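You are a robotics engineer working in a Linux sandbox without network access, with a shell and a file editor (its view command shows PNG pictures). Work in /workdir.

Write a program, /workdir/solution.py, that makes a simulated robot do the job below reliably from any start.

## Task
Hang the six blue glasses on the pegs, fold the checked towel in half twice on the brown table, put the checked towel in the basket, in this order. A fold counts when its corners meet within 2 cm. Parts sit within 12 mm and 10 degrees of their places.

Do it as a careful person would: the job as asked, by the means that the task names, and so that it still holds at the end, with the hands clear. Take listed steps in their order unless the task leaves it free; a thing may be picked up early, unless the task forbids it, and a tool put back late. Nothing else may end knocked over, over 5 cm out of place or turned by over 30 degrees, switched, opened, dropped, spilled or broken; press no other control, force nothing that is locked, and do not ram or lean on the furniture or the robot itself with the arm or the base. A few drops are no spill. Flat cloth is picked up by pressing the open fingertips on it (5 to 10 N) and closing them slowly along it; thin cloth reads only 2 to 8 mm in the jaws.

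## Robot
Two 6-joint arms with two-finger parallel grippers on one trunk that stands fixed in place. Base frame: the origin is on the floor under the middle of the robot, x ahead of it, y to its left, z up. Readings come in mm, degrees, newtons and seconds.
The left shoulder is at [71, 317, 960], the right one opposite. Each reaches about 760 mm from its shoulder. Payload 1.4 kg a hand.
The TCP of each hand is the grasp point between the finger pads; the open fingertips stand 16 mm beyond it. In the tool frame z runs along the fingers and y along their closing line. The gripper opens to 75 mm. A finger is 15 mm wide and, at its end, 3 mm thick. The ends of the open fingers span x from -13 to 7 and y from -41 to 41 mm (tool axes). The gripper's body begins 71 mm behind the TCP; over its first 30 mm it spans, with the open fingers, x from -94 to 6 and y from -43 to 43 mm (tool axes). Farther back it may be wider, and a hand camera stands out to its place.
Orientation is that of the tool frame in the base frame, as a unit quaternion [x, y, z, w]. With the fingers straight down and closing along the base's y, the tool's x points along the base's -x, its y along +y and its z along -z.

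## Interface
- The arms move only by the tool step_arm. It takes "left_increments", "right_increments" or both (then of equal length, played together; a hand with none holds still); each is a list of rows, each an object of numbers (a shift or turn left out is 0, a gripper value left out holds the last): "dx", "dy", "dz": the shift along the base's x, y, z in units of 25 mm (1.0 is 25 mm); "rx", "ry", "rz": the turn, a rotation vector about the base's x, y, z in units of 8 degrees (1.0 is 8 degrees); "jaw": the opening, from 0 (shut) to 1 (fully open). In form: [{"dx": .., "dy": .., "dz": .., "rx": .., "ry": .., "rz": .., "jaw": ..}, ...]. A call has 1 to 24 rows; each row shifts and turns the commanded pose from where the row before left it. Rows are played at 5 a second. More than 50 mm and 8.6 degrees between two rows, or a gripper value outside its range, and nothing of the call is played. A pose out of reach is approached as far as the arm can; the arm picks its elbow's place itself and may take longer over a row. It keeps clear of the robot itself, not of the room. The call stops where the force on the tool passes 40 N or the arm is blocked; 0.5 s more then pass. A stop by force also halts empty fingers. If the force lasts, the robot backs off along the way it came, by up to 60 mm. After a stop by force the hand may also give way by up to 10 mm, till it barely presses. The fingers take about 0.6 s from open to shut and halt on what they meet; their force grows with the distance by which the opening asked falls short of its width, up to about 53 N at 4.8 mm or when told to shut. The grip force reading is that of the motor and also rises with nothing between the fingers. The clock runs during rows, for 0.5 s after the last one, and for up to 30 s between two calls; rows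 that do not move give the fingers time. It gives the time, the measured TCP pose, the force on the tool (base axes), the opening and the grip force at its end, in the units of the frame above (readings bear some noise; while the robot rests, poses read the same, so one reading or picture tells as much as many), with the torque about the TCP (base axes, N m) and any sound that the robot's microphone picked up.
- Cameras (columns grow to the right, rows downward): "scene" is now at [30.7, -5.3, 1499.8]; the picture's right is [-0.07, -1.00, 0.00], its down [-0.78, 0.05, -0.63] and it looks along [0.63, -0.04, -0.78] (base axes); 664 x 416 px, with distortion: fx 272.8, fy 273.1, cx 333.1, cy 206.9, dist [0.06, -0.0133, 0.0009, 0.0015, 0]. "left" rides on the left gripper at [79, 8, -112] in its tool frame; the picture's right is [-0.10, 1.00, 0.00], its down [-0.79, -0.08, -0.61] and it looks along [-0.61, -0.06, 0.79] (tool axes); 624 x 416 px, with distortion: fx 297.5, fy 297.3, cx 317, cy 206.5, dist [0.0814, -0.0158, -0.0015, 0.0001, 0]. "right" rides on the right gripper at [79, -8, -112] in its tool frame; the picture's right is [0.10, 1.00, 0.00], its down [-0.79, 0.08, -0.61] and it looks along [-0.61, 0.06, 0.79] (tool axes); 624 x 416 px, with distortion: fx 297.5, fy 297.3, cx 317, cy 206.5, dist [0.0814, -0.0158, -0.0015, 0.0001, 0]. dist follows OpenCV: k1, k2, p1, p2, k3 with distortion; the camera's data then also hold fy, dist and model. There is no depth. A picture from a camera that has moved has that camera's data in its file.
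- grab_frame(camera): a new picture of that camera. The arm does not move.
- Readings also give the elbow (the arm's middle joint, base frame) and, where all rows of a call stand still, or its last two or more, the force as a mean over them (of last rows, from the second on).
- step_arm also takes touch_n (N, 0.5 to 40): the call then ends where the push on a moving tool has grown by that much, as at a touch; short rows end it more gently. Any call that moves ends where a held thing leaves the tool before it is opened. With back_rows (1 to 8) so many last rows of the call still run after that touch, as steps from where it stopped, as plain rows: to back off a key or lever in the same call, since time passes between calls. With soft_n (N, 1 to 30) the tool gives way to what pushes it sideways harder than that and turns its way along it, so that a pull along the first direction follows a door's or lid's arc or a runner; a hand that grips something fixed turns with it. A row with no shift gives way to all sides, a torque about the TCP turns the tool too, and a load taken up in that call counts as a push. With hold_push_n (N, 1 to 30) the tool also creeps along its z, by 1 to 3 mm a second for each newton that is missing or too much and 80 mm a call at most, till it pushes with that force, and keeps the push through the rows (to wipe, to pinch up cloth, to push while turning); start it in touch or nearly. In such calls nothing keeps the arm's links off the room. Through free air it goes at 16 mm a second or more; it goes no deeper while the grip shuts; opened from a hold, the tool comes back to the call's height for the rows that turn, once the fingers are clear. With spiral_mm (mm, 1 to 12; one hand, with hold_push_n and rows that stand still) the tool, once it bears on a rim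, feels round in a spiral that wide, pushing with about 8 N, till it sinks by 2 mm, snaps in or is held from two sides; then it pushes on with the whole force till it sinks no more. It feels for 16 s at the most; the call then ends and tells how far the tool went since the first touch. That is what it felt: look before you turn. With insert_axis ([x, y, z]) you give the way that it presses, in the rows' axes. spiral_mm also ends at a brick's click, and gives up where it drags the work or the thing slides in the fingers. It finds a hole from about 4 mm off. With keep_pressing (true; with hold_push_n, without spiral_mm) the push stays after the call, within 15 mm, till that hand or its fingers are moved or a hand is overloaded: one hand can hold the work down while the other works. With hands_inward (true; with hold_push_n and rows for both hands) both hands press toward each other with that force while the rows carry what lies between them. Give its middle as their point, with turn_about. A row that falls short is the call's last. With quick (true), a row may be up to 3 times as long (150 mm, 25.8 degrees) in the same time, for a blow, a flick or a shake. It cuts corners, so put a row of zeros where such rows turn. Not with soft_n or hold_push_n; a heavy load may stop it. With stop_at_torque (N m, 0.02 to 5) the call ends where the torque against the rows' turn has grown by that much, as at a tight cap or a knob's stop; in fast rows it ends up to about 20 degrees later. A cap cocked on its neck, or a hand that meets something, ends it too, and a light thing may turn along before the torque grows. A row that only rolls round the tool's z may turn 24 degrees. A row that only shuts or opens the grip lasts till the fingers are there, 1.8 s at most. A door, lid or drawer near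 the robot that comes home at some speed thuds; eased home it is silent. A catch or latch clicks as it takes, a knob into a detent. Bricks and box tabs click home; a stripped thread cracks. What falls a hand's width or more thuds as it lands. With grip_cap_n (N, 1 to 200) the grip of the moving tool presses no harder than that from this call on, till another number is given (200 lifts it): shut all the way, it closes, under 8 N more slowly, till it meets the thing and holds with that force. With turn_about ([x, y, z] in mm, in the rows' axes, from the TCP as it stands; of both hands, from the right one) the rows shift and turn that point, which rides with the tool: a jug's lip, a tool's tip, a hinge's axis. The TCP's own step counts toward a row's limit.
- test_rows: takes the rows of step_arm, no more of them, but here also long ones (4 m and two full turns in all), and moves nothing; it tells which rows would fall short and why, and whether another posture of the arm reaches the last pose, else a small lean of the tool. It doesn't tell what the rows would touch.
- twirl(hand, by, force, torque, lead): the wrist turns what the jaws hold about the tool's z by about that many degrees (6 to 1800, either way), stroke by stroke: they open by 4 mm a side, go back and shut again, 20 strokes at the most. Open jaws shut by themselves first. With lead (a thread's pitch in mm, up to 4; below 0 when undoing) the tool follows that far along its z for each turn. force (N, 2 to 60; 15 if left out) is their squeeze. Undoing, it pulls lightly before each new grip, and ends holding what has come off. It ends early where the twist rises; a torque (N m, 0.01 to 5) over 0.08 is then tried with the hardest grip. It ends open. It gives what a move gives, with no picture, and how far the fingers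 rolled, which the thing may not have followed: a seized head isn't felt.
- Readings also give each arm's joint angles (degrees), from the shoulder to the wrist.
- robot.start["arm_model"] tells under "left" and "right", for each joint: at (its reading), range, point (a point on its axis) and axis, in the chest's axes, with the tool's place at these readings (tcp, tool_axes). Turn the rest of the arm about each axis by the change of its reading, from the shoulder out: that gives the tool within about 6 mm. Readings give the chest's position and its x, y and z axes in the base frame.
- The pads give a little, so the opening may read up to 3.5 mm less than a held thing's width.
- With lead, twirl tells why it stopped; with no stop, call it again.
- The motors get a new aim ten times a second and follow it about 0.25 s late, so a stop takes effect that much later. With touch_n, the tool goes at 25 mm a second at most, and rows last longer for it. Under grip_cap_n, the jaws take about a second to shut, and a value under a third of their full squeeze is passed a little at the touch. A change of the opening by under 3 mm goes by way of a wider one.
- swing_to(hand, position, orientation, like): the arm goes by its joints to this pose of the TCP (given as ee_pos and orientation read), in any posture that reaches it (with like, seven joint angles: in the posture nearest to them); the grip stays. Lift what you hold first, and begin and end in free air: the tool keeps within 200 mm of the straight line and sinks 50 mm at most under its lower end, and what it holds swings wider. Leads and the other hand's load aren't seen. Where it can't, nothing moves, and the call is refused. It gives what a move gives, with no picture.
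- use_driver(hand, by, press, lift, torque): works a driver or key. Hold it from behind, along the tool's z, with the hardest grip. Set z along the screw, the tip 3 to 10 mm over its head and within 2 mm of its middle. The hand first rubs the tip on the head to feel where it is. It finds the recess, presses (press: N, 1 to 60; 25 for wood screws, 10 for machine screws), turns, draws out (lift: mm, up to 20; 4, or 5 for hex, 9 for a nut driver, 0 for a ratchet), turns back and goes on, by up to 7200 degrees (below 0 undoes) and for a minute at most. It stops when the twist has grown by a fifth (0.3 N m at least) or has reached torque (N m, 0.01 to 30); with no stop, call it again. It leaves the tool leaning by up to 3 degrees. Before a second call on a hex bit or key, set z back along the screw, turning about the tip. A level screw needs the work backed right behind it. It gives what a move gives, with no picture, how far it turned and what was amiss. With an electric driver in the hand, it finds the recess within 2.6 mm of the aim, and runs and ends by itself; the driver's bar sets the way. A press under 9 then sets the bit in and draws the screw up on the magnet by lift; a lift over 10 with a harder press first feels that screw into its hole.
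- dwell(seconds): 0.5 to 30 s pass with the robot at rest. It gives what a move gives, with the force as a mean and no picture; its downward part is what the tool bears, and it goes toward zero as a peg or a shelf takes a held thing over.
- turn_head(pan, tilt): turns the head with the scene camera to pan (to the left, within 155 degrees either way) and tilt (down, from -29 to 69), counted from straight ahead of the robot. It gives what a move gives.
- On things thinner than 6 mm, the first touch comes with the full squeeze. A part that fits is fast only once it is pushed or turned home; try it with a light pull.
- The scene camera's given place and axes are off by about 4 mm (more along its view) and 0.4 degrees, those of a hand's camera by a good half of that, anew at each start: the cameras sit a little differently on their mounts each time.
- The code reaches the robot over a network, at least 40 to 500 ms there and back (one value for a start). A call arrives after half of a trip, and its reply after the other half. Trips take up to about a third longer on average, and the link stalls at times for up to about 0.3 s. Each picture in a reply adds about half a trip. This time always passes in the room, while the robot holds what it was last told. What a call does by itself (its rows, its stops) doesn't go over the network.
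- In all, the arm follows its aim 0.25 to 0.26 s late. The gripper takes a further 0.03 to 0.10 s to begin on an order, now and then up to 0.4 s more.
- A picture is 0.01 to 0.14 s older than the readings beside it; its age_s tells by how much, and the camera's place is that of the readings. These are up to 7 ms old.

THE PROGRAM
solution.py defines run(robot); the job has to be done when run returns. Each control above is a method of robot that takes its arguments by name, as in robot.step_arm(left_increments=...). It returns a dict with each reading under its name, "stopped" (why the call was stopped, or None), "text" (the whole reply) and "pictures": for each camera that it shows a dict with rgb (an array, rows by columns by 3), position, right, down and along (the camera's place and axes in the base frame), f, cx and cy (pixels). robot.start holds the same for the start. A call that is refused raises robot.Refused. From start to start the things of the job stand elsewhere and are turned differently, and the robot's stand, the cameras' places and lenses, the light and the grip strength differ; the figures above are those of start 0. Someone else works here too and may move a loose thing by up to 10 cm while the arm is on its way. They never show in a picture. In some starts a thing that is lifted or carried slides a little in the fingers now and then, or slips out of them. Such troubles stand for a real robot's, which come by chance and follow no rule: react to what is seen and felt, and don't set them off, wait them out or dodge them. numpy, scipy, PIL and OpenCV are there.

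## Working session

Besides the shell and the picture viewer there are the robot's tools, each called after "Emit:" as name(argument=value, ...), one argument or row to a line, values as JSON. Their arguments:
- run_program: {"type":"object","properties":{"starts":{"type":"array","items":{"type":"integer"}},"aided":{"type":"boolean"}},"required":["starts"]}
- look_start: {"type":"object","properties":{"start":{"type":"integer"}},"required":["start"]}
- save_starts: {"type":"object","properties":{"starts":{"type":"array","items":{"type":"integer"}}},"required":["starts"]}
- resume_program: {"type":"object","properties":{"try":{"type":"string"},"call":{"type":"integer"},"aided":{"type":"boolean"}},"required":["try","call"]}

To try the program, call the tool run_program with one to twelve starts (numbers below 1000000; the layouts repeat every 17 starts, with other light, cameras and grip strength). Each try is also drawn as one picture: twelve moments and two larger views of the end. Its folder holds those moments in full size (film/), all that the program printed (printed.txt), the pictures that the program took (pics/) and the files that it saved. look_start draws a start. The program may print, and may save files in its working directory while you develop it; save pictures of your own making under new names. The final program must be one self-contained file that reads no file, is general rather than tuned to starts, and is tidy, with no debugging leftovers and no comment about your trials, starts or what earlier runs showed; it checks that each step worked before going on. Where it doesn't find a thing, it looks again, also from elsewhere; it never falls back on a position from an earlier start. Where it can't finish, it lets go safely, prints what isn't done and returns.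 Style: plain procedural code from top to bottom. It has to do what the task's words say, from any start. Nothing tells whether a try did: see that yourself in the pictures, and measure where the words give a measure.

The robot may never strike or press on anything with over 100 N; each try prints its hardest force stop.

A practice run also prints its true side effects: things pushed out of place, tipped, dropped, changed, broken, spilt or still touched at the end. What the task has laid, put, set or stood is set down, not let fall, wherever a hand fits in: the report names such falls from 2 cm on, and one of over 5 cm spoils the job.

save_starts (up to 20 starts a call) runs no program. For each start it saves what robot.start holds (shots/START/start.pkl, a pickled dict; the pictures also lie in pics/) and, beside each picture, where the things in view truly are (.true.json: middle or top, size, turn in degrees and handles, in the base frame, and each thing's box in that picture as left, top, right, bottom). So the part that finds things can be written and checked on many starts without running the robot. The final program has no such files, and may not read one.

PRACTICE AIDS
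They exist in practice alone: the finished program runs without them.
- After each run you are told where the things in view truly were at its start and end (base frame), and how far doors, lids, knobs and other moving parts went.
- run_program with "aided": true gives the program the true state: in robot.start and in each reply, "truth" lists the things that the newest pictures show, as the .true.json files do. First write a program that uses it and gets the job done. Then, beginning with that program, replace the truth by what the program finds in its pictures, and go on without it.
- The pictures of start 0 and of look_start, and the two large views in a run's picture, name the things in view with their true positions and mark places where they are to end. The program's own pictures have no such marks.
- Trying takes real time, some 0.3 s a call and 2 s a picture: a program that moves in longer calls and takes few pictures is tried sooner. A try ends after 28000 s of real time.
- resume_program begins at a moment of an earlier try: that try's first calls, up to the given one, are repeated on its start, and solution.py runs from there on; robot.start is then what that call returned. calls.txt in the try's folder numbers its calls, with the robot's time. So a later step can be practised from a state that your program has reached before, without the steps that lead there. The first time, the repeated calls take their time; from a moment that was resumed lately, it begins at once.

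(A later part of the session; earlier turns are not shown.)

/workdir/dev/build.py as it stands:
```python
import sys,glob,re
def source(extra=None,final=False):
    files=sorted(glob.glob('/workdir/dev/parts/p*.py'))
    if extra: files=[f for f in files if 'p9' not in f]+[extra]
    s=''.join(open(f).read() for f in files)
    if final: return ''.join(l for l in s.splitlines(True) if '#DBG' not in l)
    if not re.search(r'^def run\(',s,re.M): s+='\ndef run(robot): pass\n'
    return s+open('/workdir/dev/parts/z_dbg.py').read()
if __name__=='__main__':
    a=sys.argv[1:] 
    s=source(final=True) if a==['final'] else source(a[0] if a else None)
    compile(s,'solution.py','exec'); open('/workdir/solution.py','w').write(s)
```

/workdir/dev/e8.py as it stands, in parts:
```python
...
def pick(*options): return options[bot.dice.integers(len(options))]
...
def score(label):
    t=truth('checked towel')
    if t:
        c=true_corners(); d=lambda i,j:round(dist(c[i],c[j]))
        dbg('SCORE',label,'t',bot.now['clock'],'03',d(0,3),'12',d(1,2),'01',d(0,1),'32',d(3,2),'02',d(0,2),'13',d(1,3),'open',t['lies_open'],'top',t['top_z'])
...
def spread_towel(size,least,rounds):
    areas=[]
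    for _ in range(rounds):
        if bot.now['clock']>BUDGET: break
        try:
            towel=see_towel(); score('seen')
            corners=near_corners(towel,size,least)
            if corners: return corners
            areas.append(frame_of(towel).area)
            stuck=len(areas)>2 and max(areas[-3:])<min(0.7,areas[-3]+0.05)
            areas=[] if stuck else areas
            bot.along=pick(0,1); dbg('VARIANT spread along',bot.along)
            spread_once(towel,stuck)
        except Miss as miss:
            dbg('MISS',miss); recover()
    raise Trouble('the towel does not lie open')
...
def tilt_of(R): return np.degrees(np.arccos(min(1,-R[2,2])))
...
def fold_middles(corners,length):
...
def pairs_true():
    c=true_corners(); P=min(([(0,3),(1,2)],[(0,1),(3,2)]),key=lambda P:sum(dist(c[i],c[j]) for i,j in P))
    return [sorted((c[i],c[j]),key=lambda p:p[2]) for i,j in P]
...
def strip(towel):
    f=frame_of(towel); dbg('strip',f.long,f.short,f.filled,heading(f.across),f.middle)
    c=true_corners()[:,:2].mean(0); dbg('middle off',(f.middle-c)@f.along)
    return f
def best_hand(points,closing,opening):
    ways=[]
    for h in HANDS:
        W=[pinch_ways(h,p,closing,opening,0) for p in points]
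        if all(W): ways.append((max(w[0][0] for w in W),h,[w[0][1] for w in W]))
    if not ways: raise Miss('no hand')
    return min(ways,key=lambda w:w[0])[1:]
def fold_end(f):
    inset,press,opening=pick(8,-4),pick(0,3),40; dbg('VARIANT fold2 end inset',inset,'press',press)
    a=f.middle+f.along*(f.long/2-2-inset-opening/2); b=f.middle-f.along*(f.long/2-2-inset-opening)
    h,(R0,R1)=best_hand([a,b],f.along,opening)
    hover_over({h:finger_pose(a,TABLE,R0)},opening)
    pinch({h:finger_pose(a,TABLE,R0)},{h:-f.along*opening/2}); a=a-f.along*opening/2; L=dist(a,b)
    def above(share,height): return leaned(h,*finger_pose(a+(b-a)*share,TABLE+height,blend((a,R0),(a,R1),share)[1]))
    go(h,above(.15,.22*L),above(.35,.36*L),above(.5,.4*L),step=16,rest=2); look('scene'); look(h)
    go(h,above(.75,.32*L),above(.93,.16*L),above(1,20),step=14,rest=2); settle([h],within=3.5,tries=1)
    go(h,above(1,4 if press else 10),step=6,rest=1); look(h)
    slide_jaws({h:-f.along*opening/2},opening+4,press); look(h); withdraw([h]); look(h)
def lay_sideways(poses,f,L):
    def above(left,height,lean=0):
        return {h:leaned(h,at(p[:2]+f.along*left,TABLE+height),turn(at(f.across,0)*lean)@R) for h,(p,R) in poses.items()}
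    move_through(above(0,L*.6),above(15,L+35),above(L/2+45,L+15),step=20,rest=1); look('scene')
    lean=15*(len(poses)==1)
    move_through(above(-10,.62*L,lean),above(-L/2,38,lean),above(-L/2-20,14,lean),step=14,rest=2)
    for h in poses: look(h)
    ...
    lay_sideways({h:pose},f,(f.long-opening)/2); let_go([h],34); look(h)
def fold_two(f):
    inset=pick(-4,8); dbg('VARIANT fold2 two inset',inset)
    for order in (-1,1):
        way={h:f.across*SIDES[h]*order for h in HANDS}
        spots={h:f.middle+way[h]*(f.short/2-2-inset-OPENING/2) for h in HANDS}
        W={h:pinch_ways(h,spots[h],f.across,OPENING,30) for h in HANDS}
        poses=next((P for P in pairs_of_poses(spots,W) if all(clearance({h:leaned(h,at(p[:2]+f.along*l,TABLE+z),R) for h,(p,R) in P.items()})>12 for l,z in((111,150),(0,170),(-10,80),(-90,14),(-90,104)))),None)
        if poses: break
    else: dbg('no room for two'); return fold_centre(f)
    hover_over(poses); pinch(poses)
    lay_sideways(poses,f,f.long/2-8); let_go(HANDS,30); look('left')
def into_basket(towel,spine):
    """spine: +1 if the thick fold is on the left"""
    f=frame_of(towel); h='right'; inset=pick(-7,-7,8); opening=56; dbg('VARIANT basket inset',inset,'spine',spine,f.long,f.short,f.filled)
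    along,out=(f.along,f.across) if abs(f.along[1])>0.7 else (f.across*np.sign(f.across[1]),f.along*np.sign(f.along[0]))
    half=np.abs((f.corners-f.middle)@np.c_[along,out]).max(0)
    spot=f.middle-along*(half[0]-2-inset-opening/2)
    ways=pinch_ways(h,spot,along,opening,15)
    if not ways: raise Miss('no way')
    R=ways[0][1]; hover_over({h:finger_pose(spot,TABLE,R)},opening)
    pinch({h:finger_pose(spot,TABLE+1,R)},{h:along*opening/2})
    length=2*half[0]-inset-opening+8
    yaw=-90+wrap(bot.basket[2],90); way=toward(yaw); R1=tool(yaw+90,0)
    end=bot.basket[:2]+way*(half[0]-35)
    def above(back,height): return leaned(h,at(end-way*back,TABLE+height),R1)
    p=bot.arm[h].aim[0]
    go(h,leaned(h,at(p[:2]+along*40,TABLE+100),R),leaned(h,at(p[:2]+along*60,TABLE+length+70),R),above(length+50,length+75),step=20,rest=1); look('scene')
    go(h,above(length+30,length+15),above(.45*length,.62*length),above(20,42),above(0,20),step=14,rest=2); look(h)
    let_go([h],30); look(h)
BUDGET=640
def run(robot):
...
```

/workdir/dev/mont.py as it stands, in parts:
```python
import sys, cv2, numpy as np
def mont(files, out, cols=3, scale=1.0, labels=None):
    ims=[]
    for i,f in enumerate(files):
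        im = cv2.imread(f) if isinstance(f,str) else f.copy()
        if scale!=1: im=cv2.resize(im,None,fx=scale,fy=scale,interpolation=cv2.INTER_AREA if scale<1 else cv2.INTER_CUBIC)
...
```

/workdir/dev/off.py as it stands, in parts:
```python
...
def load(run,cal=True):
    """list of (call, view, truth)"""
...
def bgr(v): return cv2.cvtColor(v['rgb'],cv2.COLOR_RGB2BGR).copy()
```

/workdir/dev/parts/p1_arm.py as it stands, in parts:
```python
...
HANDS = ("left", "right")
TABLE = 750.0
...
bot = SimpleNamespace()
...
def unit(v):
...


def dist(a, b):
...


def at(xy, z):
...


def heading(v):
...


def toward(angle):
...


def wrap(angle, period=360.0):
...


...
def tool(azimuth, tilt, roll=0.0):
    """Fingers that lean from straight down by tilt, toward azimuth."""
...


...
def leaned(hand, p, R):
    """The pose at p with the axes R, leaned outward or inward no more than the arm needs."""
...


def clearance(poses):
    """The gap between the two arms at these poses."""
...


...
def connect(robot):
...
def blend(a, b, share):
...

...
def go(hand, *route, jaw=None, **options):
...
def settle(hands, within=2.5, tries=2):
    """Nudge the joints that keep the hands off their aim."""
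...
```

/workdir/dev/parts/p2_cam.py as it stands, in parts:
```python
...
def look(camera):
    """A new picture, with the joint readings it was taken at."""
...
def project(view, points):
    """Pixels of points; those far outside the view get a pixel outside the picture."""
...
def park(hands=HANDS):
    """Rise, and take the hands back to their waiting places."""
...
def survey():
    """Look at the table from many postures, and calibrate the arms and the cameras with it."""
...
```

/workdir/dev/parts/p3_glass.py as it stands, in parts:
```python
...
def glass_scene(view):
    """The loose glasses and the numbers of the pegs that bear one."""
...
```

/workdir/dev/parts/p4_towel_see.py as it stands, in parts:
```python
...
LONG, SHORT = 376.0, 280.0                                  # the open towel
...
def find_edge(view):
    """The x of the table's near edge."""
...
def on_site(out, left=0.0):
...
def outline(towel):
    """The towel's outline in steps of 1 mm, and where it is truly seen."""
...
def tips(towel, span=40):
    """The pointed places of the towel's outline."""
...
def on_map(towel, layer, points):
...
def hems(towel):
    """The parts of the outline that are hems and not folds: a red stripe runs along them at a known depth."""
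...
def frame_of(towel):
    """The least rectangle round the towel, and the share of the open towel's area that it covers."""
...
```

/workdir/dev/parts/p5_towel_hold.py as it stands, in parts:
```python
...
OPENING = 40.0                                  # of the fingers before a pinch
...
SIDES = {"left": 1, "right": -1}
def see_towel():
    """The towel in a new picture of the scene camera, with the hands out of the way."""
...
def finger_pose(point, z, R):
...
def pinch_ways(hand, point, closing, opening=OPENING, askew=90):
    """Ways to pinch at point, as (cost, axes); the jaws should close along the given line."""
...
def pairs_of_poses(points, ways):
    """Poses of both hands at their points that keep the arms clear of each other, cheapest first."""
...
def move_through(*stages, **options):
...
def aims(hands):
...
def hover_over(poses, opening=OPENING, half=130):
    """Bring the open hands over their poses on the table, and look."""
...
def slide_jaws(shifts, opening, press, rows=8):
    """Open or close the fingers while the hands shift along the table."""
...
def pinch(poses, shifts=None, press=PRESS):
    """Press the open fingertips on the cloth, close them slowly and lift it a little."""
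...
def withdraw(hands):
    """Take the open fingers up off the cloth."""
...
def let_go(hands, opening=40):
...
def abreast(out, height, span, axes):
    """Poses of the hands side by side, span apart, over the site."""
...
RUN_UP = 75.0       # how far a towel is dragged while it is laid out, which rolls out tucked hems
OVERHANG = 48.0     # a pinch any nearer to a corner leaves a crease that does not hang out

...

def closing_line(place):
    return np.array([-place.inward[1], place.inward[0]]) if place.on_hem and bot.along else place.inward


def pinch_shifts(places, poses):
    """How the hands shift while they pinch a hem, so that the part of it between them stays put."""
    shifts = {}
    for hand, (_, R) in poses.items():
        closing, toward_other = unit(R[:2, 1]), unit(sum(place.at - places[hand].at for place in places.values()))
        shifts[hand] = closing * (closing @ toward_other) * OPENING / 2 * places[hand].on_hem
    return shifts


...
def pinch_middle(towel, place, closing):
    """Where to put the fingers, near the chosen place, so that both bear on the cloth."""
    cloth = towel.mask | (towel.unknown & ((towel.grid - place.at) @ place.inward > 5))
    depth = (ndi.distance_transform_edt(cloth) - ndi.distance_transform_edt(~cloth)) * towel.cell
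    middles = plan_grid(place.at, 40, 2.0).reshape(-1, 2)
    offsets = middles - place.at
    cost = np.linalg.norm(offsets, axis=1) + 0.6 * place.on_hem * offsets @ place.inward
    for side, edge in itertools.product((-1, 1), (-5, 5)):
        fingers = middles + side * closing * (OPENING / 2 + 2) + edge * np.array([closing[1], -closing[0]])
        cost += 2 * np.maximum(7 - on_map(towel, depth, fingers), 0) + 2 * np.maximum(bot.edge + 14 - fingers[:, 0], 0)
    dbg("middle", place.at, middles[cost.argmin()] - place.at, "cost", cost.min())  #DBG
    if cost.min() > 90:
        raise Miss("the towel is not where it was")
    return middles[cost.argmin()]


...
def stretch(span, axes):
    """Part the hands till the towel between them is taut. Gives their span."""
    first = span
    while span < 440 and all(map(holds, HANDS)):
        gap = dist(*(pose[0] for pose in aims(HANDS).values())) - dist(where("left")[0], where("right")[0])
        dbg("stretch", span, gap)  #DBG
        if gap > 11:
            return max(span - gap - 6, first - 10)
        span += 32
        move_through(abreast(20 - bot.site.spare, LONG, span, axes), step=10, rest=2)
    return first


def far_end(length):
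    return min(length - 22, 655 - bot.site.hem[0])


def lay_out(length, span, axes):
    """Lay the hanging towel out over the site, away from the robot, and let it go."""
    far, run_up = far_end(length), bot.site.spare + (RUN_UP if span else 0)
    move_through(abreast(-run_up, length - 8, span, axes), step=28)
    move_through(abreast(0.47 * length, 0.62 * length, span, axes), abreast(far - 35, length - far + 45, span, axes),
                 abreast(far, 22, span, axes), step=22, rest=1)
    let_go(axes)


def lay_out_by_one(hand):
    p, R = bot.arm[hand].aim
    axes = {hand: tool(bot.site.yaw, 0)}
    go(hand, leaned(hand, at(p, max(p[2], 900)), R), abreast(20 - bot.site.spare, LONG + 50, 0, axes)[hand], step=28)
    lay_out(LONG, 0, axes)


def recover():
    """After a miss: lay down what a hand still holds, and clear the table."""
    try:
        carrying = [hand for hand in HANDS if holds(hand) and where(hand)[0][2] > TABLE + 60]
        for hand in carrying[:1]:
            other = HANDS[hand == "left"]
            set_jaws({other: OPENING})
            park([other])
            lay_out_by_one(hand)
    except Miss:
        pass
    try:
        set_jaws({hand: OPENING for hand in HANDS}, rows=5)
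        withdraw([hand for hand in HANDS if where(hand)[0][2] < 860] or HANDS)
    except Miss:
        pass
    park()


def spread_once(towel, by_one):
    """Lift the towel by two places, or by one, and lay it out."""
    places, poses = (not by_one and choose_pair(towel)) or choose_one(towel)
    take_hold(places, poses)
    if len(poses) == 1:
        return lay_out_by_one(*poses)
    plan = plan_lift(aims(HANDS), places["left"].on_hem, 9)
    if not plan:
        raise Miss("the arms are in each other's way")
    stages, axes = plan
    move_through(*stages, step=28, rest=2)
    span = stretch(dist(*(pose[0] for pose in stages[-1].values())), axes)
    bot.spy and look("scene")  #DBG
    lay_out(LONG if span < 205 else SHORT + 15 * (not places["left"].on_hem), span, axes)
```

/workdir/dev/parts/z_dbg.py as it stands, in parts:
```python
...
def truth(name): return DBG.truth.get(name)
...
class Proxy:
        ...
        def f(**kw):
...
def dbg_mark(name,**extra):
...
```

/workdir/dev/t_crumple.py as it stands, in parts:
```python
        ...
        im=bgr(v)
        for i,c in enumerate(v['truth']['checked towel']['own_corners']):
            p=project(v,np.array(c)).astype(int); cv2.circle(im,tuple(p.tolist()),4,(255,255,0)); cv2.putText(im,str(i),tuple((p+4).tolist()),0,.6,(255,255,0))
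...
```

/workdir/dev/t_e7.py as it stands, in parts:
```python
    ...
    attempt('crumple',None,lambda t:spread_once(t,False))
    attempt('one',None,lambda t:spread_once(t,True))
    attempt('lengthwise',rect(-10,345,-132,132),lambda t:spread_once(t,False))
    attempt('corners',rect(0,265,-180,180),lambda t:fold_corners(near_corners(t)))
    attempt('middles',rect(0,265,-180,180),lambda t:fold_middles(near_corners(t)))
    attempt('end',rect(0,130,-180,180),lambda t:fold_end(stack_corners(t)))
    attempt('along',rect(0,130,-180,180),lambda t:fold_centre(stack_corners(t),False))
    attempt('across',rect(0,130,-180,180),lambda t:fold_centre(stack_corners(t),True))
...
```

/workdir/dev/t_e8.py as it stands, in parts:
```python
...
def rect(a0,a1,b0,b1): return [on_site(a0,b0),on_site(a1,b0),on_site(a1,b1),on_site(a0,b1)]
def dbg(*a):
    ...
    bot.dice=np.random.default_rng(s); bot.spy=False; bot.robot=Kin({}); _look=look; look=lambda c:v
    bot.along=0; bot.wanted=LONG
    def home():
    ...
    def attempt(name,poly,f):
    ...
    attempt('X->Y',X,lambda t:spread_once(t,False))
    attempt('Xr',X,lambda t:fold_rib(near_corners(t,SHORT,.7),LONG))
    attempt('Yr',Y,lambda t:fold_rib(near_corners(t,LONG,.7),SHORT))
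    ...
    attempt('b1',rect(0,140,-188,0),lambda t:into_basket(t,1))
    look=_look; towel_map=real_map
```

View /workdir/dev/m1.png

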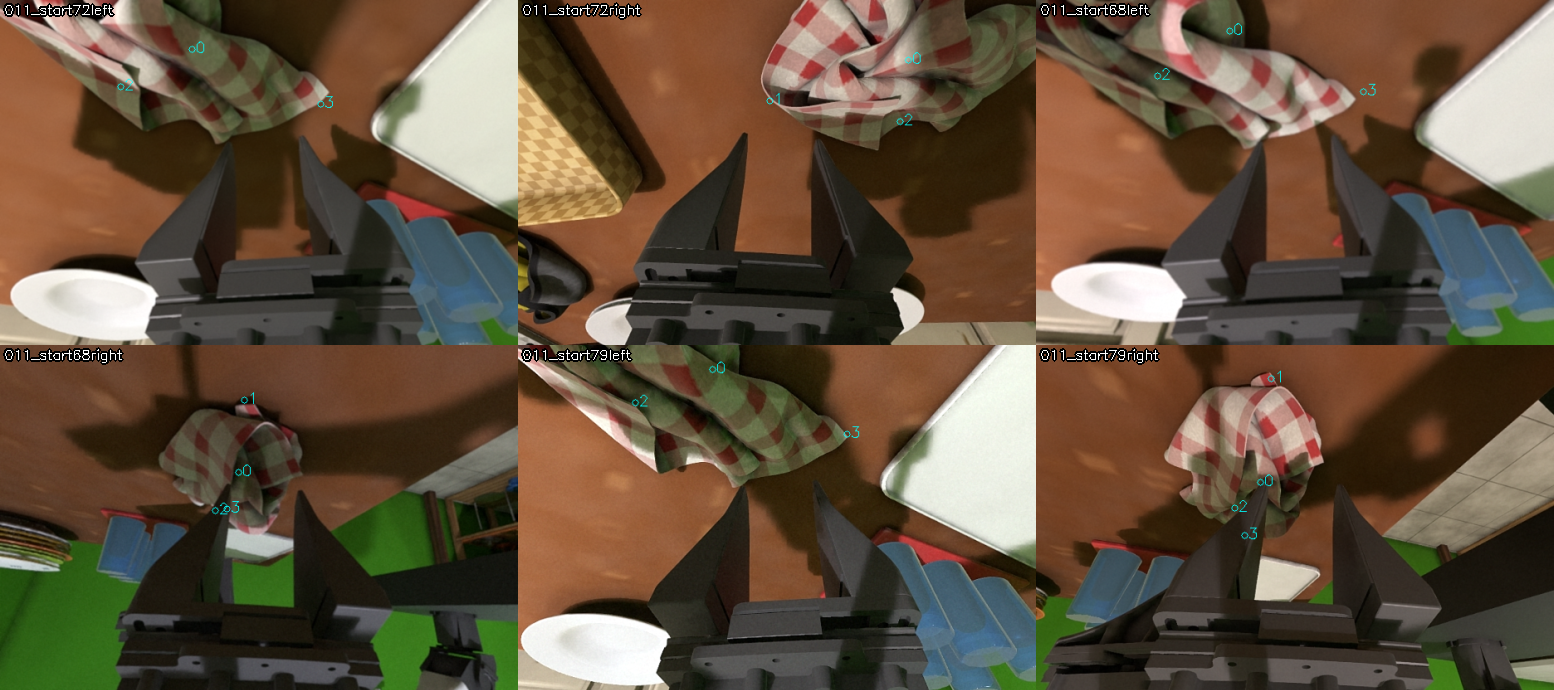

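```bash
cd /workdir/dev; sed -n '30,62p' ../runs/011_start75/log.txt | sed 's/rot\[[^]]*\]//; s/held\[[^]]*\]//' | cut -c1-190; cat > t_v.py <<'E'
import sys
from off import *
ims=[];labs=[]
cols=int(sys.argv[1])
for a in sys.argv[2:]:
    run,c=a.split(':'); want=set()
    for x in c.split(','):
        lo,hi=(x.split('-')*2)[:2] if '-' in x else (x,x); want|=set(range(int(lo),int(hi)+1))
    for v in load(run):
        if v['call'] in want:
            im=bgr(v)[:,:624].copy(); t=v['truth'].get('checked towel')
            for i,c in enumerate(t['own_corners'] if t else []):
                p=project(v,np.array(c)).astype(int); cv2.circle(im,tuple(p.tolist()),4,(255,255,0)); cv2.putText(im,str(i),tuple((p+4).tolist()),0,.6,(255,255,0))
            ims.append(im); labs.append(f"{run[9:]} {v['call']} {v['name']}")
mont(ims,'m1.png',cols,min(1,1560/624/cols),labs)
E
python3 t_v.py 4 011_start75:28-62; grep -n -E "MISS|plate" ../runs/011_start77/log.txt | cut -c1-150
```

```text
   [28] t=42.1 real=54   l:[ 249.9  429.2 1001.6] off[-0.1 -0.8  1.6]   F[0.9, -0.9, 0.1] w74.9/0.1 r:[ 250.  -429.9 1003.5] off[-0.   0.1  3.5] rot[-0.2 -0.3  0.1] held[-0.2 -0.8 -0.4  0.5 
   [29] look scene
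scene: stand [643.  357.3   0. ] 0.85 taken [] loose [[405.0, 357.0], [406.0, 271.0], [403.0, 442.0], [491.0, 269.0], [490.0, 355.0], [490.0, 441.0]]
   [30] t=46.4 real=60   l:[510.1 340.5 905. ] off[ 1.5 -3.6  0. ]   F[-2.6, -0.3, -0.8] w74.9/0.2
   [31] look left
stand [ 3.  -0.2  0.1 -3. ] 0.8
   [32] t=48.6 real=63   l:[569.5 346.7 895.9] off[ 1.1 -3.2  0.9]   F[-4.5, 0.7, -0.4] w74.9/0.0
   [33] look left
stand [ 5.6 -0.5  0.8 -4.9] 0.81
plan 12.05 12.82 55 5 [402.8 442.1 754. ]
   [34] t=52.1 real=67   l:[379.6 450.9 911.2] off[-0.1 -0.8 -3.8]   F[3.2, 1.5, 1.2] w69.0/0.0
   [35] look left
glass [402.8 442.1 754. ] [3.2 6.1 0. ] 0.83
   [36] t=55.5 real=71   l:[417.  436.8 850.5] off[-4.5 -5.  -4. ]   F[0.3, 0.1, 1.2] w69.0/0.1
   [37] t=57.5 real=73   l:[421.1 440.  808. ] off[-0.3 -1.8 -1.6]   F[0.3, 0.6, 1.7] w69.0/0.0
   [38] t=59.8 real=76   l:[421.2 439.4 808.2] off[-0.2 -2.4 -1.4]   F[-0.2, -0.6, 3.7] w50.7/58.7
   [39] t=61.2 real=79   l:[423.4 441.  835.9] off[ 1.9 -0.8  1.4]   F[-0.3, -0.5, -3.1] w46.8/34.9
   [40] t=62.8 real=83   l:[424.5 441.8 928. ] off[3.1 0.  0.5]   F[0.1, 0.0, -2.5] w46.4/58.0
   [41] t=65.9 real=87   l:[646.7 436.8 918.4] off[-4.9 -0.9 -7.7]   F[-5.8, -2.2, -1.9] w46.4/58.1
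   [42] look left [[510, 39, 751], [524, -77, 763], [530, 14, 813], [509, 156, 751]] 0.21 824.0
held [ -0.6  -0.4 -28.8   0. ] 0.85
stand agrees 0.5591491
   [43] t=68.8 real=92   l:[693.  418.9 917.5] off[-6.2 -1.6 -7.4]   F[3.8, 1.9, -0.7] w46.4/58.1
   [44] t=70.3 real=94   l:[695.8 419.8 919.8] off[-3.4 -0.7 -5.1]   F[-5.8, -1.2, -2.3] w46.4/57.9
   [45] t=72.3 real=97   l:[695.9 419.8 878.5] off[-3.3 -0.7 -5.4]   F[-1.3, -0.6, -0.2] w46.4/57.4
   [46] t=74.5 real=99   l:[698.  420.5 837.8] off[-1.2 -0.   1.9]   F[0.2, 0.3, 2.7] w46.4/57.8
   [47] t=76.4 real=101   l:[698.5 420.6 837.5] off[-0.7  0.1  1.6]   F[-3.3, -0.8, -0.1] w61.2/0.0
   [48] t=77.8 real=102   l:[699.5 420.9 860.4] off[ 0.3  0.4 -8.5]   F[-0.7, 0.5, -1.2] w61.2/0.0
   [49] t=79.3 real=103   l:[701.6 421.5 915.4] off[ 2.4  1.  -8.5]   F[-1.3, -1.4, -1.6] w61.2/0.2
   [50] t=83.0 real=106   l:[ 250.2  429.1 1002.9] off[ 0.2 -0.9  2.9]   F[1.7, 0.2, 2.3] w61.2/0.0
   [51] look scene [[510, 39, 751], [524, -77, 763], [530, 14, 813], [509, 156, 751]] 0.21 824.0
scene: stand [643.6 356.4  -0. ] 0.83 taken [5] loose [[406.0, 271.0], [405.0, 357.0], [490.0, 269.0], [490.0, 355.0]]
plan 13.33 5.02 50 4 [404.6 357.3 754. ]
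160:MISS stopped in row 4 (left hand): the held thing left the tool; the commanded pose is now the measured one
288:MISS stopped in row 3 (left hand): the arm was blocked (hand on something outside); the commanded pose is now the measured one
424:MISS the fingers did not catch the towel
450:MISS stopped in row 7 (left hand): the held thing left the tool; the commanded pose is now the measured one
```

View /workdir/dev/m1.png

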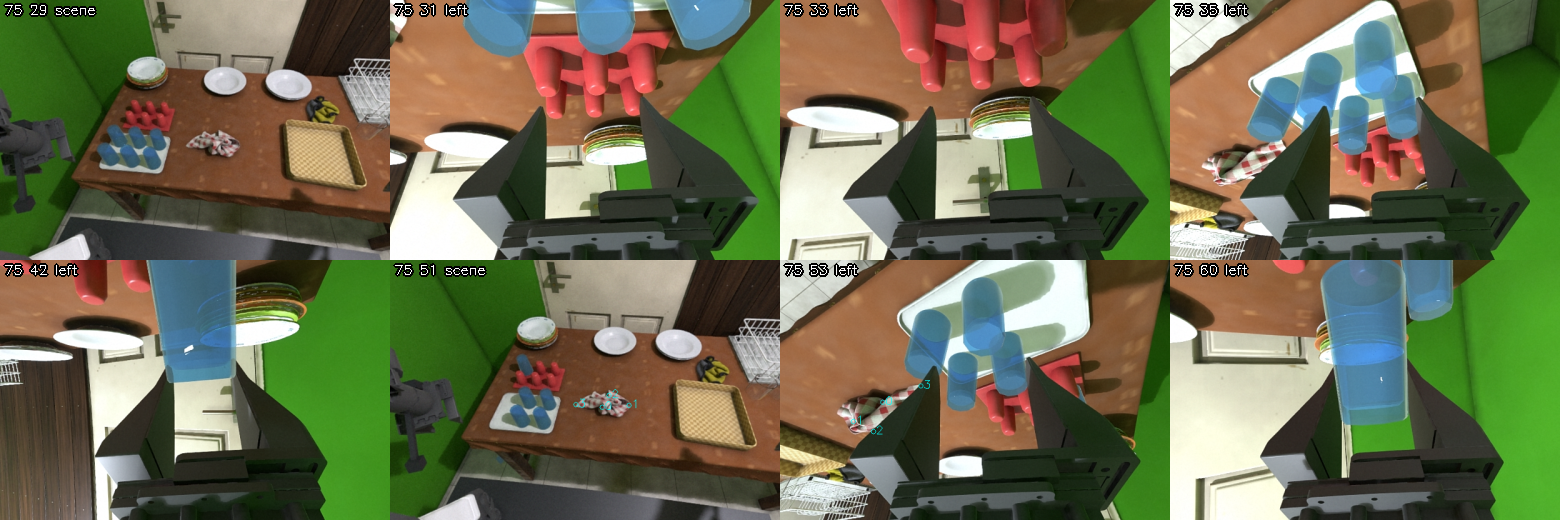

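```bash
cd /workdir/dev; grep -E 'look right' ../runs/011_start72/log.txt | tail -22 | cut -c1-120; python3 t_v.py 3 011_start72:163,180,210,227,244,261,265,268,274
```

```text
   [210] look right [[383, 132, 767], [430, -206, 751], [567, -214, 774], [570, 142, 757]] 0.74 774.0
   [227] look right [[565, 119, 759], [566, -196, 763], [426, -245, 758], [379, 114, 751]] 0.73 789.0
   [244] look right [[371, 134, 752], [379, -222, 751], [629, -222, 776], [590, 126, 757]] 0.88 783.0
   [261] look right [[597, 126, 765], [576, -221, 755], [380, -250, 757], [372, 126, 751]] 0.89 770.0
   [266] look right [[597, 126, 765], [576, -221, 755], [380, -250, 757], [372, 126, 751]] 0.89 769.0
   [270] look right [[575, 128, 761], [574, -227, 763], [397, -251, 756], [385, 126, 751]] 0.82 786.0
   [275] look right [[496, 137, 752], [474, -228, 763], [479, -243, 751], [495, 135, 751]] 0.5 772.0
   [279] look right [[496, 137, 752], [474, -228, 763], [479, -243, 751], [495, 135, 751]] 0.51 763.0
   [283] look right [[496, 137, 752], [474, -228, 763], [479, -243, 751], [495, 135, 751]] 0.51 763.0
   [289] look right [[504, 129, 751], [477, -237, 761], [480, -243, 751], [495, 135, 751]] 0.51 765.0
   [294] look right [[504, 129, 751], [477, -237, 761], [480, -243, 751], [495, 135, 751]] 0.51 765.0
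   [298] look right [[504, 129, 751], [477, -237, 761], [480, -243, 751], [495, 135, 751]] 0.51 765.0
   [301] look right [[484, 127, 754], [478, -226, 762], [480, -239, 751], [495, 136, 751]] 0.5 777.0
   [304] look right [[476, -31, 828], [478, -226, 762], [480, -239, 751], [518, 30, 751]] 0.38 870.0
   [307] look right [[486, -169, 764], [478, -226, 762], [480, -239, 751], [489, -40, 760]] 0.31 778.0
   [309] look right [[484, -183, 772], [478, -227, 762], [480, -239, 751], [489, -40, 759]] 0.3 776.0
   [311] look right [[482, -179, 770], [478, -227, 762], [480, -239, 751], [489, -40, 760]] 0.31 779.0
   [315] look right [[482, -179, 770], [478, -227, 762], [480, -239, 751], [489, -40, 760]] 0.31 779.0
   [320] look right [[481, -177, 769], [478, -227, 762], [480, -239, 751], [489, -40, 760]] 0.31 780.0
   [323] look right [[478, -178, 769], [467, -212, 789], [480, -239, 751], [488, -45, 765]] 0.3 791.0
   [328] look right [[486, -462, 760], [488, -497, 776], [532, -352, 755], [438, -291, 776]] 0.29 815.0
   [331] look right [[488, -464, 769], [487, -500, 763], [532, -352, 755], [438, -291, 776]] 0.29 816.0
```

View /workdir/dev/m1.png

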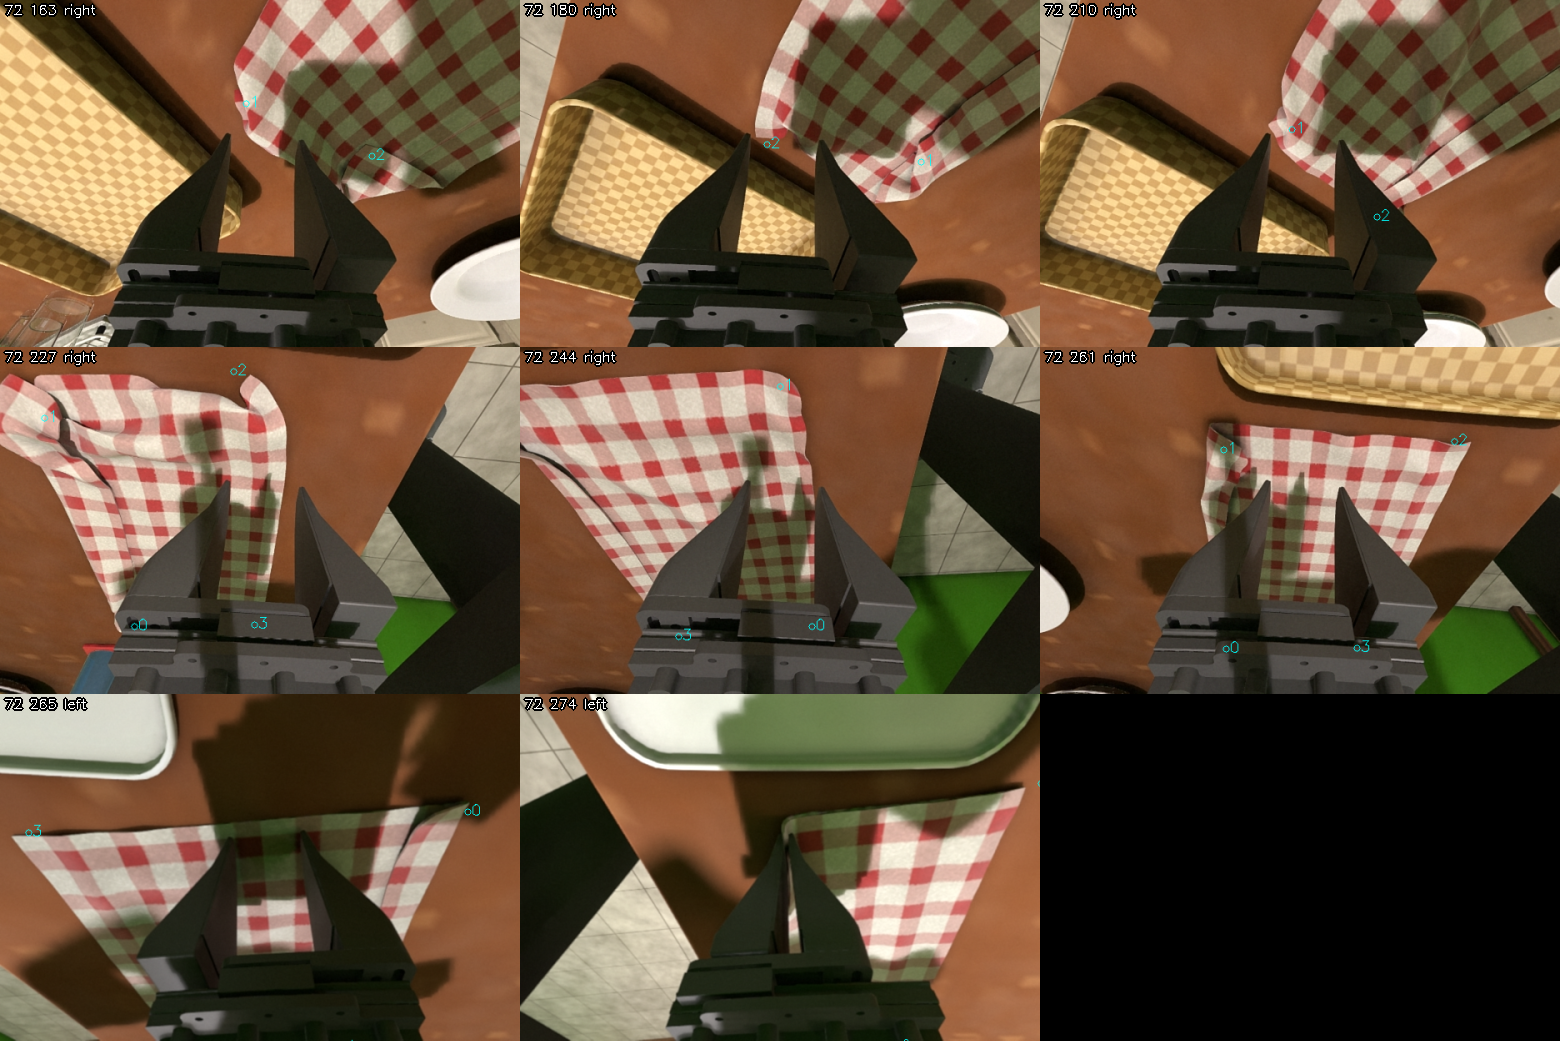

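```bash
cd /workdir/dev; python3 - <<'E'
p='parts/p5_towel_hold.py'; s=open(p).read()
def rep(a,b):
    global s
    assert a in s,a
    s=s.replace(a,b)
i=s.index("OVERHANG = 48"); j=s.index("def pinch_shifts")
s=s[:i]+'''FARTHEST = 605.0    # where the hands let it go at the latest, so that both still reach all of it


def hem_place(hem, end):
    """Where to pinch at one end of a hem; a corner's tip has to stay outside the fingers."""
    line, inward = (hem.line, hem.inward) if end == 0 else (hem.line[::-1], hem.inward[::-1])
    step = min(bot.over if hem.cornered[end] else 15, len(line) // 2)
    across, along = unit(inward[step:step + 30].mean(0)), unit(line[min(step + 30, len(line) - 1)] - line[step])
    if hem.cornered[end] and bot.diagonal:
        return SimpleNamespace(at=line[step] + across * 28, inward=unit(across + along), on_hem=True, depth=8)
    return SimpleNamespace(at=line[step] + across * 18, inward=across, on_hem=True, depth=7)


def hem_pairs(towel):
    """The ends of each hem as two places to lift the towel by, with their merit."""
    for hem in hems(towel) if frame_of(towel).area > 0.3 else []:
        count, chord = len(hem.line), hem.line[-1] - hem.line[0]
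        if count > 165 and hem.clearness > 0.5:
            merit = (min(count, LONG) * min(hem.clearness + 0.35, 1) * (np.linalg.norm(chord) / count) ** 3
                     + 35 * sum(hem.cornered) + 60 * abs(unit(chord)[1]) - 0.2 * (hem.line[:, 0].mean() - bot.site.hem[0]))
            yield merit, [hem_place(hem, end) for end in (0, 1)]


def outer_places(towel):
    """The tips and the outermost places of the outline."""
    line = outline(towel)[0]
    found = [(tip.at, tip.inward, tip.angle < 100) for tip in tips(towel)]
    for angle in heading(frame_of(towel).along) + np.array([0, 180, 45, 135, 225, 315, 90, 270]):
        point = line[(line @ toward(angle)).argmax()]
        if all(dist(point, other[0]) > 25 for other in found):
            found.append((point, -toward(angle), False))
    return [SimpleNamespace(at=point + inward * (bot.tip_in if pointed else 16), inward=inward, on_hem=False, edge=point,
                            depth=4 if pointed else bot.lobe_in) for point, inward, pointed in found]


def outer_pairs(towel):
    for a, b in itertools.combinations(outer_places(towel), 2):
        if dist(a.at, b.at) > 120:
            yield 0.3 * dist(a.edge, b.edge), [a, b]


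'''+s[j:]
rep("closing_line(place)","place.inward")
rep("cost += 2 * np.maximum(7 - on_map","cost += 2 * np.maximum(place.depth - on_map")
rep("cost = np.linalg.norm(offsets, axis=1) + 0.6 * place.on_hem * offsets @ place.inward","cost = np.linalg.norm(offsets, axis=1) + 0.6 * offsets @ place.inward")
rep("return min(length - 22, 655 - bot.site.hem[0])","return min(length - 30, FARTHEST - bot.site.hem[0])")
i=s.index("def lay_out(length"); j=s.index("def recover")
s=s[:i]+'''def lay_out(length, span, axes):
    """Lay the hanging towel out over the site, away from the robot, and let it go."""
    far, run_up = far_end(length), bot.site.spare + RUN_UP
    move_through(abreast(-run_up, length - 8, span, axes), step=28)
    move_through(abreast(0.47 * length, 0.62 * length, span, axes), abreast(far - 25, length - far + 30, span, axes),
                 abreast(far, 22, span, axes), step=22, rest=1)
    let_go(axes)


def lay_out_by_one(hand):
    """Lay the towel out from side to side, toward the hand's own side."""
    p, R = bot.arm[hand].aim
    go(hand, leaned(hand, at(p, max(p[2], 900)), R), *[
        leaned(hand, at(on_site(out, SIDES[hand] * left), TABLE + height), tool(bot.site.yaw, 0))
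        for out, left, height in ((40, -40, 390), (70, -130, 350), (110, 20, 200), (120, 165, 24))], step=26, rest=1)
    let_go([hand])


'''+s[j:]
rep('lay_out(LONG if span < 205 else SHORT + 15 * (not places["left"].on_hem), span, axes)','lay_out(SHORT + 25 * (span < 240 or not places["left"].on_hem), span, axes)')
rep("span += 32","span += 28")
open(p,'w').write(s)

p='e8.py'; s=open(p).read()
rep("stuck=len(areas)>2 and max(areas[-3:])<min(0.7,areas[-3]+0.05)","stuck=len(areas)>3 and max(areas[-4:])<min(0.7,areas[-4]+0.05)")
rep("bot.along=pick(0,1); dbg('VARIANT spread along',bot.along)","")
i=s.index("def fold_end"); j=s.index("def lay_sideways")
s=s[:i]+'''def fold_end(f):
    inset,press,slide,opening=pick(-5,-11),pick(7,12),pick(0,1),pick(44,60); dbg('VARIANT fold2 end inset',inset,'press',press,'slide',slide,'opening',opening)
    a=f.middle+f.along*(f.long/2-2-inset-opening/2); b=f.middle-f.along*(f.long/2-2-inset-opening)
    h,(R0,R1)=best_hand([a,b],f.along,opening)
    seen=hover_over({h:finger_pose(a,TABLE,R0)},opening)[h]; e=edge_at(seen,f.middle+f.along*f.long/2,f.along); dbg('edge',e); a=a+f.along*(e+2)
    pinch({h:finger_pose(a,TABLE,R0)},{h:-f.along*opening/2*slide},press); a=a-f.along*opening/2; L=dist(a,b)
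    def above(share,height): return leaned(h,*finger_pose(a+(b-a)*share,TABLE+height,blend((a,R0),(a,R1),share)[1]))
    go(h,above(.15,.22*L),above(.35,.36*L),above(.5,.4*L),step=16,rest=2); look('scene'); look(h)
    go(h,above(.75,.32*L),above(.93,.16*L),above(1,20),step=14,rest=2); settle([h],within=3.5,tries=1)
    go(h,above(1,10),step=6,rest=1); look(h)
    slide_jaws({h:-f.along*opening/2},opening+4,0); look(h); withdraw([h]); look(h)
def edge_at(towel,point,outward):
    steps=np.arange(-30,30.); side=np.array([outward[1],-outward[0]])
    m=on_map(towel,towel.mask.astype(float),point+steps[:,None,None]*outward+np.linspace(-8,8,5)[:,None]*side).mean(1)
    return float(np.clip(m.sum()-30.5,-12,12))
'''+s[j:]
i=s.index("def fold_two"); j=s.index("def into_basket")
s=s[:i]+'''def fold_two(f):
    inset,press,slide=pick(-5,-11),pick(7,12),pick(0,.5); dbg('VARIANT fold2 two inset',inset,'press',press,'slide',slide)
    for order in (1,-1):
        way={h:f.across*SIDES[h]*order for h in HANDS}
        spots={h:f.middle+way[h]*(f.short/2-2-inset-OPENING/2) for h in HANDS}
        W={h:pinch_ways(h,spots[h],f.across,OPENING,30) for h in HANDS}
        poses=next((P for P in pairs_of_poses(spots,W) if all(clearance({h:leaned(h,at(p[:2]+f.along*l-way[h]*20*slide,TABLE+z),R) for h,(p,R) in P.items()})>12 for l,z in((135,190),(0,210),(-10,110),(-110,14),(-110,104)))),None)
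        if poses: break
    else: dbg('no room for two'); return fold_end(f)
    dbg('tilts',[round(tilt_of(R)) for _,R in poses.values()],[round(heading(R[:,1])-90) for _,R in poses.values()])
    seen=hover_over(poses)
    for h in HANDS:
        e=edge_at(seen[h],f.middle+way[h]*f.short/2,way[h]); dbg('edge',e); poses[h]=finger_pose(spots[h]+way[h]*(e+2),TABLE,poses[h][1])
    pinch(poses,{h:-way[h]*20*slide for h in HANDS},press)
    lay_sideways(aims(HANDS),f,f.long/2-8); let_go(HANDS,30); look('left')
'''+s[j:]
i=s.index("BUDGET=640")
s=s[:i]+'''BUDGET=330
def skip_glasses():
    bot.stands=[]; v=look('scene'); loose,_=glass_scene(v); t=truth('draining tray')
    bot.edge,bot.tray=find_edge(v),np.r_[t['centre'][:2],wrap(t['yaw']+90,180)]
def run(robot):
    connect(robot); bot.spy=False; bot.dice=np.random.default_rng(int(robot.start['pictures']['scene']['f']*10))
    survey(); park(); skip_glasses(); dbg_mark('glasses')
    bot.diagonal,bot.over=pick((1,28),(0,30)); bot.tip_in=pick(32,42); bot.lobe_in=pick(-6,2); dbg('VARIANT',bot.diagonal,bot.over,bot.tip_in,bot.lobe_in)
    for trial in range(2):
        try:
            bot.spy=False; corners=spread_towel(LONG,0.74,6); dbg_mark(f'open{trial}'); bot.spy=True
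            fold_middles(corners,SHORT)
            towel=see_towel(); score('fold1'); dbg('pairs',pairs_true()); dbg_mark(f'folded{trial}')
            if max(dist(*p) for p in pairs_true())>70: continue
            how=pick(fold_end,fold_two); how(strip(towel))
            towel=see_towel(); score('fold2'); dbg_mark(f'twice{trial}'); return
        except Miss as m: dbg('MISS',m); recover()
        except Trouble as t: print(t); see_towel(); score('last'); return
'''
open(p,'w').write(s)
p='t_e8.py'; s=open(p).read()
rep("bot.along=0; bot.wanted=LONG","bot.diagonal,bot.over,bot.tip_in,bot.lobe_in=s%2,28,32,-6")
i=s.index("    attempt('Xr'"); j=s.index("    look=_look")
s=s[:i]+'''    attempt('one',None,lambda t:spread_once(t,True))
    attempt('Y->Y',Y,lambda t:spread_once(t,False))
    P=rect(20,160,-188,188)
    attempt('end',P,lambda t:fold_end(frame_of(t)))
    attempt('two',P,lambda t:fold_two(frame_of(t)))
'''+s[j:]
open(p,'w').write(s)
E
(python3 t_e8.py 51 60 > /tmp/a.txt 2>&1 &) ; python3 t_e8.py 55 62 >/tmp/b.txt 2>&1; sleep 5; cat /tmp/a.txt /tmp/b.txt | cut -c1-150 | grep -v 'VARIANT'; python3 build.py e8.py
```

```text
== 51
     site 323.0 [359.  95.] 0 30.4
     lift: span 185.2 swing -3.4 twists [ 21. -11.] kept 1 lean 0
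     chosen 72.6
     lift: span 185 swing -4.1 twists [ 20. -12.] kept 1 lean 0
  crumple cpu 1.7 robot 44
     lift: span 148.4 swing 47.4 twists [47. 90.] kept 1 lean 14
     chosen 268.3
     lift: span 149.8 swing 46.9 twists [47. 90.] kept 1 lean 0
  second cpu 1.9 robot 47
     lift: span 178.0 swing -0.0 twists [ 30. -30.] kept 1 lean 14
     chosen 406.1
     lift: span 178.0 swing -0.0 twists [ 30. -30.] kept 1 lean 0
  X->Y cpu 1.2 robot 43
  one cpu 0.7 robot 29
     lift: span 277.8 swing 0.5 twists [ 45. -30.] kept 1 lean 0
     chosen 502.1
     lift: span 277.8 swing 0.5 twists [ 45. -30.] kept 1 lean 0
  Y->Y cpu 1.1 robot 37
  end cpu 0.2 robot 28
     tilts [38, 38] [-75, 90]
  two cpu 1.2 robot 33
== 60
     site 188.0 [410.6  90. ] -2 18.3
     lift: span 185.5 swing -3.5 twists [ 22. -10.] kept 1 lean 0
     chosen 72.7
     lift: span 185 swing -3.6 twists [ 22. -10.] kept 1 lean 0
  crumple cpu 1.3 robot 44
     lift: span 144.1 swing -36.7 twists [-72.  52.] kept 0.5 lean 28
     chosen 270.0
     lift: span 148.5 swing -36.4 twists [-72.  52.] kept 1 lean 0
  second cpu 2.3 robot 49
  X->Y cpu 11.2 robot 28
  one cpu 0.7 robot 29
     lift: span 201.7 swing -91.8 twists [-90. -31.] kept 1 lean 0
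     chosen 315.9
     lift: span 201.9 swing -89.1 twists [-88. -28.] kept 1 lean 0
  Y->Y cpu 11.5 robot 46
  end MISS no hand
     tilts [38, 38] [-92, 58]
  two cpu 0.9 robot 32
== 55
     site 260.0 [320. -50.] 0 14.4
     lift: span 191.3 swing -7.1 twists [20. 20.] kept 1 lean 0
     chosen 73.5
     lift: span 187.3 swing -7.2 twists [19. 19.] kept 1 lean 0
  crumple cpu 1.4 robot 44
     lift: span 255.8 swing -3.3 twists [-37.   3.] kept 1 lean 0
     chosen 349.1
     lift: span 253.8 swing -3.3 twists [-37.   3.] kept 1 lean 0
  second cpu 2.3 robot 40
     lift: span 178.0 swing -0.0 twists [ 30. -30.] kept 1 lean 14
     chosen 406.1
     lift: span 178.0 swing -0.0 twists [ 30. -30.] kept 1 lean 0
  X->Y cpu 1.1 robot 43
  one cpu 0.4 robot 30
     lift: span 274.0 swing -0.0 twists [ 30. -30.] kept 1 lean 0
     chosen 502.1
     lift: span 274.0 swing -0.0 twists [ 30. -30.] kept 1 lean 0
  Y->Y cpu 1.0 robot 37
  end cpu 0.2 robot 28
     tilts [38, 38] [-90, 75]
  two cpu 0.8 robot 33
== 62
     site 221.0 [423.7 140. ] 6 19.2
     lift: span 185 swing 3.5 twists [26. 18.] kept 1 lean 0
     chosen 71.6
     lift: span 185 swing 3.5 twists [26. 18.] kept 1 lean 0
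  crumple cpu 2.3 robot 45
     lift: span 119.4 swing 78.1 twists [58. 90.] kept 1 lean 14
     chosen 210.3
     lift: span 118.2 swing 77.0 twists [57. 90.] kept 1 lean 14
  second cpu 3.8 robot 50
  X->Y cpu 15.1 robot 26
  one cpu 0.4 robot 26
     lift: span 320.6 swing 0.9 twists [-89.  76.] kept 1 lean 14
     chosen 494.7
     lift: span 326.4 swing 1.4 twists [-88.  77.] kept 1 lean 14
  Y->Y cpu 2.5 robot 39
     SHORT left [526.3 -26.3 784. ] 5.2 [ 36.5  70.2  35.5  55.9 104.6  40.1]
     SHORT left [526.3 -26.3 796. ] 6.2 [ 36.5  68.9  35.5  56.9 104.6  40.1]
  end cpu 0.2 robot 28
     tilts [22, 38] [-84, 66]
  two cpu 0.7 robot 32
```

```bash
cd /workdir/dev; python3 - <<'E'
p='parts/p5_towel_hold.py'; s=open(p).read()
a="    for hem in hems(towel) if frame_of(towel).area > 0.3 else []:"
s=s.replace(a,"    area = frame_of(towel).area\n    for hem in hems(towel) if area > 0.3 else []:")
a="            yield merit, [hem_place"
s=s.replace(a,"            merit -= 200 * (area > 0.62 and all(hem.cornered) and abs(count - SHORT) < 22 and abs(unit(chord)[1]) > 0.8)\n"+a)
open(p,'w').write(s)
E
python3 build.py e8.py
```

```text
(no output)
```

Emit:
run_program(
  starts=[85,86,87,89,91,92,93,94,96,98,99,101],
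  aided=true,
)

```text
start 85: the program ran to its end; ended at 36 s after 29 calls; force stops 0; side effects: none; picture: runs/012_start85/film.png
truly, at the start (base frame, mm): 
truly, at the end (base frame, mm): 
CRASH TypeError("'NoneType' object is not subscriptable")

start 86: the program ran to its end; ended at 34 s after 29 calls; force stops 0; side effects: none; picture: runs/012_start86/film.png
truly, at the start (base frame, mm): 
truly, at the end (base frame, mm): 
CRASH TypeError("'NoneType' object is not subscriptable")

start 87: the program ran to its end; ended at 36 s after 29 calls; force stops 0; side effects: none; picture: runs/012_start87/film.png
truly, at the start (base frame, mm): 
truly, at the end (base frame, mm): 
CRASH TypeError("'NoneType' object is not subscriptable")

start 89: the program ran to its end; ended at 286 s after 134 calls; force stops 0; side effects: none; picture: runs/012_start89/film.png
truly, at the start (base frame, mm): blue glass middle [458.0, 373.0, 801.0], turned -97.0 degrees; blue glass middle [447.0, 286.0, 801.0], turned -97.0 degrees; blue glass middle [437.0, 199.0, 801.0], turned -97.0 degrees; blue glass middle [368.0, 384.0, 801.0], turned -97.0 degrees; blue glass middle [358.0, 297.0, 801.0], turned -97.0 degrees; blue glass middle [347.0, 210.0, 801.0], turned -97.0 degrees; checked towel middle [471.0, -32.0, 774.0], its own corners [[460.0, -11.0, 751.0], [474.0, -127.0, 763.0], [480.0, -36.0, 813.0], [459.0, 106.0, 751.0]], 21% lying open; towel basket top [440.0, -409.0, 754.0], turned -89.0 degrees; draining tray middle [403.0, 292.0, 755.0], turned -97.0 degrees
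truly, at the end (base frame, mm): 
the towel does not lie open

start 91: the program ran to its end; ended at 35 s after 29 calls; force stops 0; side effects: none; picture: runs/012_start91/film.png
truly, at the start (base frame, mm): 
truly, at the end (base frame, mm): 
CRASH TypeError("'NoneType' object is not subscriptable")

start 92: the program ran to its end; ended at 36 s after 29 calls; force stops 0; side effects: none; picture: runs/012_start92/film.png
truly, at the start (base frame, mm): 
truly, at the end (base frame, mm): 
CRASH TypeError("'NoneType' object is not subscriptable")

start 93: the program ran to its end; ended at 44 s after 29 calls; force stops 0; side effects: none; picture: runs/012_start93/film.png
truly, at the start (base frame, mm): 
truly, at the end (base frame, mm): 
CRASH TypeError("'NoneType' object is not subscriptable")

start 94: the program ran to its end; ended at 40 s after 29 calls; force stops 0; side effects: none; picture: runs/012_start94/film.png
truly, at the start (base frame, mm): 
truly, at the end (base frame, mm): 
CRASH TypeError("'NoneType' object is not subscriptable")

start 96: the program ran to its end; ended at 40 s after 29 calls; force stops 0; side effects: none; picture: runs/012_start96/film.png
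truly, at the start (base frame, mm): 
truly, at the end (base frame, mm): 
CRASH TypeError("'NoneType' object is not subscriptable")

start 98: the program ran to its end; ended at 42 s after 29 calls; force stops 0; side effects: none; picture: runs/012_start98/film.png
truly, at the start (base frame, mm): 
truly, at the end (base frame, mm): 
CRASH TypeError("'NoneType' object is not subscriptable")

start 99: the program ran to its end; ended at 37 s after 29 calls; force stops 0; side effects: none; picture: runs/012_start99/film.png
truly, at the start (base frame, mm): 
truly, at the end (base frame, mm): 
CRASH TypeError("'NoneType' object is not subscriptable")

start 101: the program ran to its end; ended at 42 s after 29 calls; force stops 0; side effects: none; picture: runs/012_start101/film.png
truly, at the start (base frame, mm): 
truly, at the end (base frame, mm): 
CRASH TypeError("'NoneType' object is not subscriptable")
```

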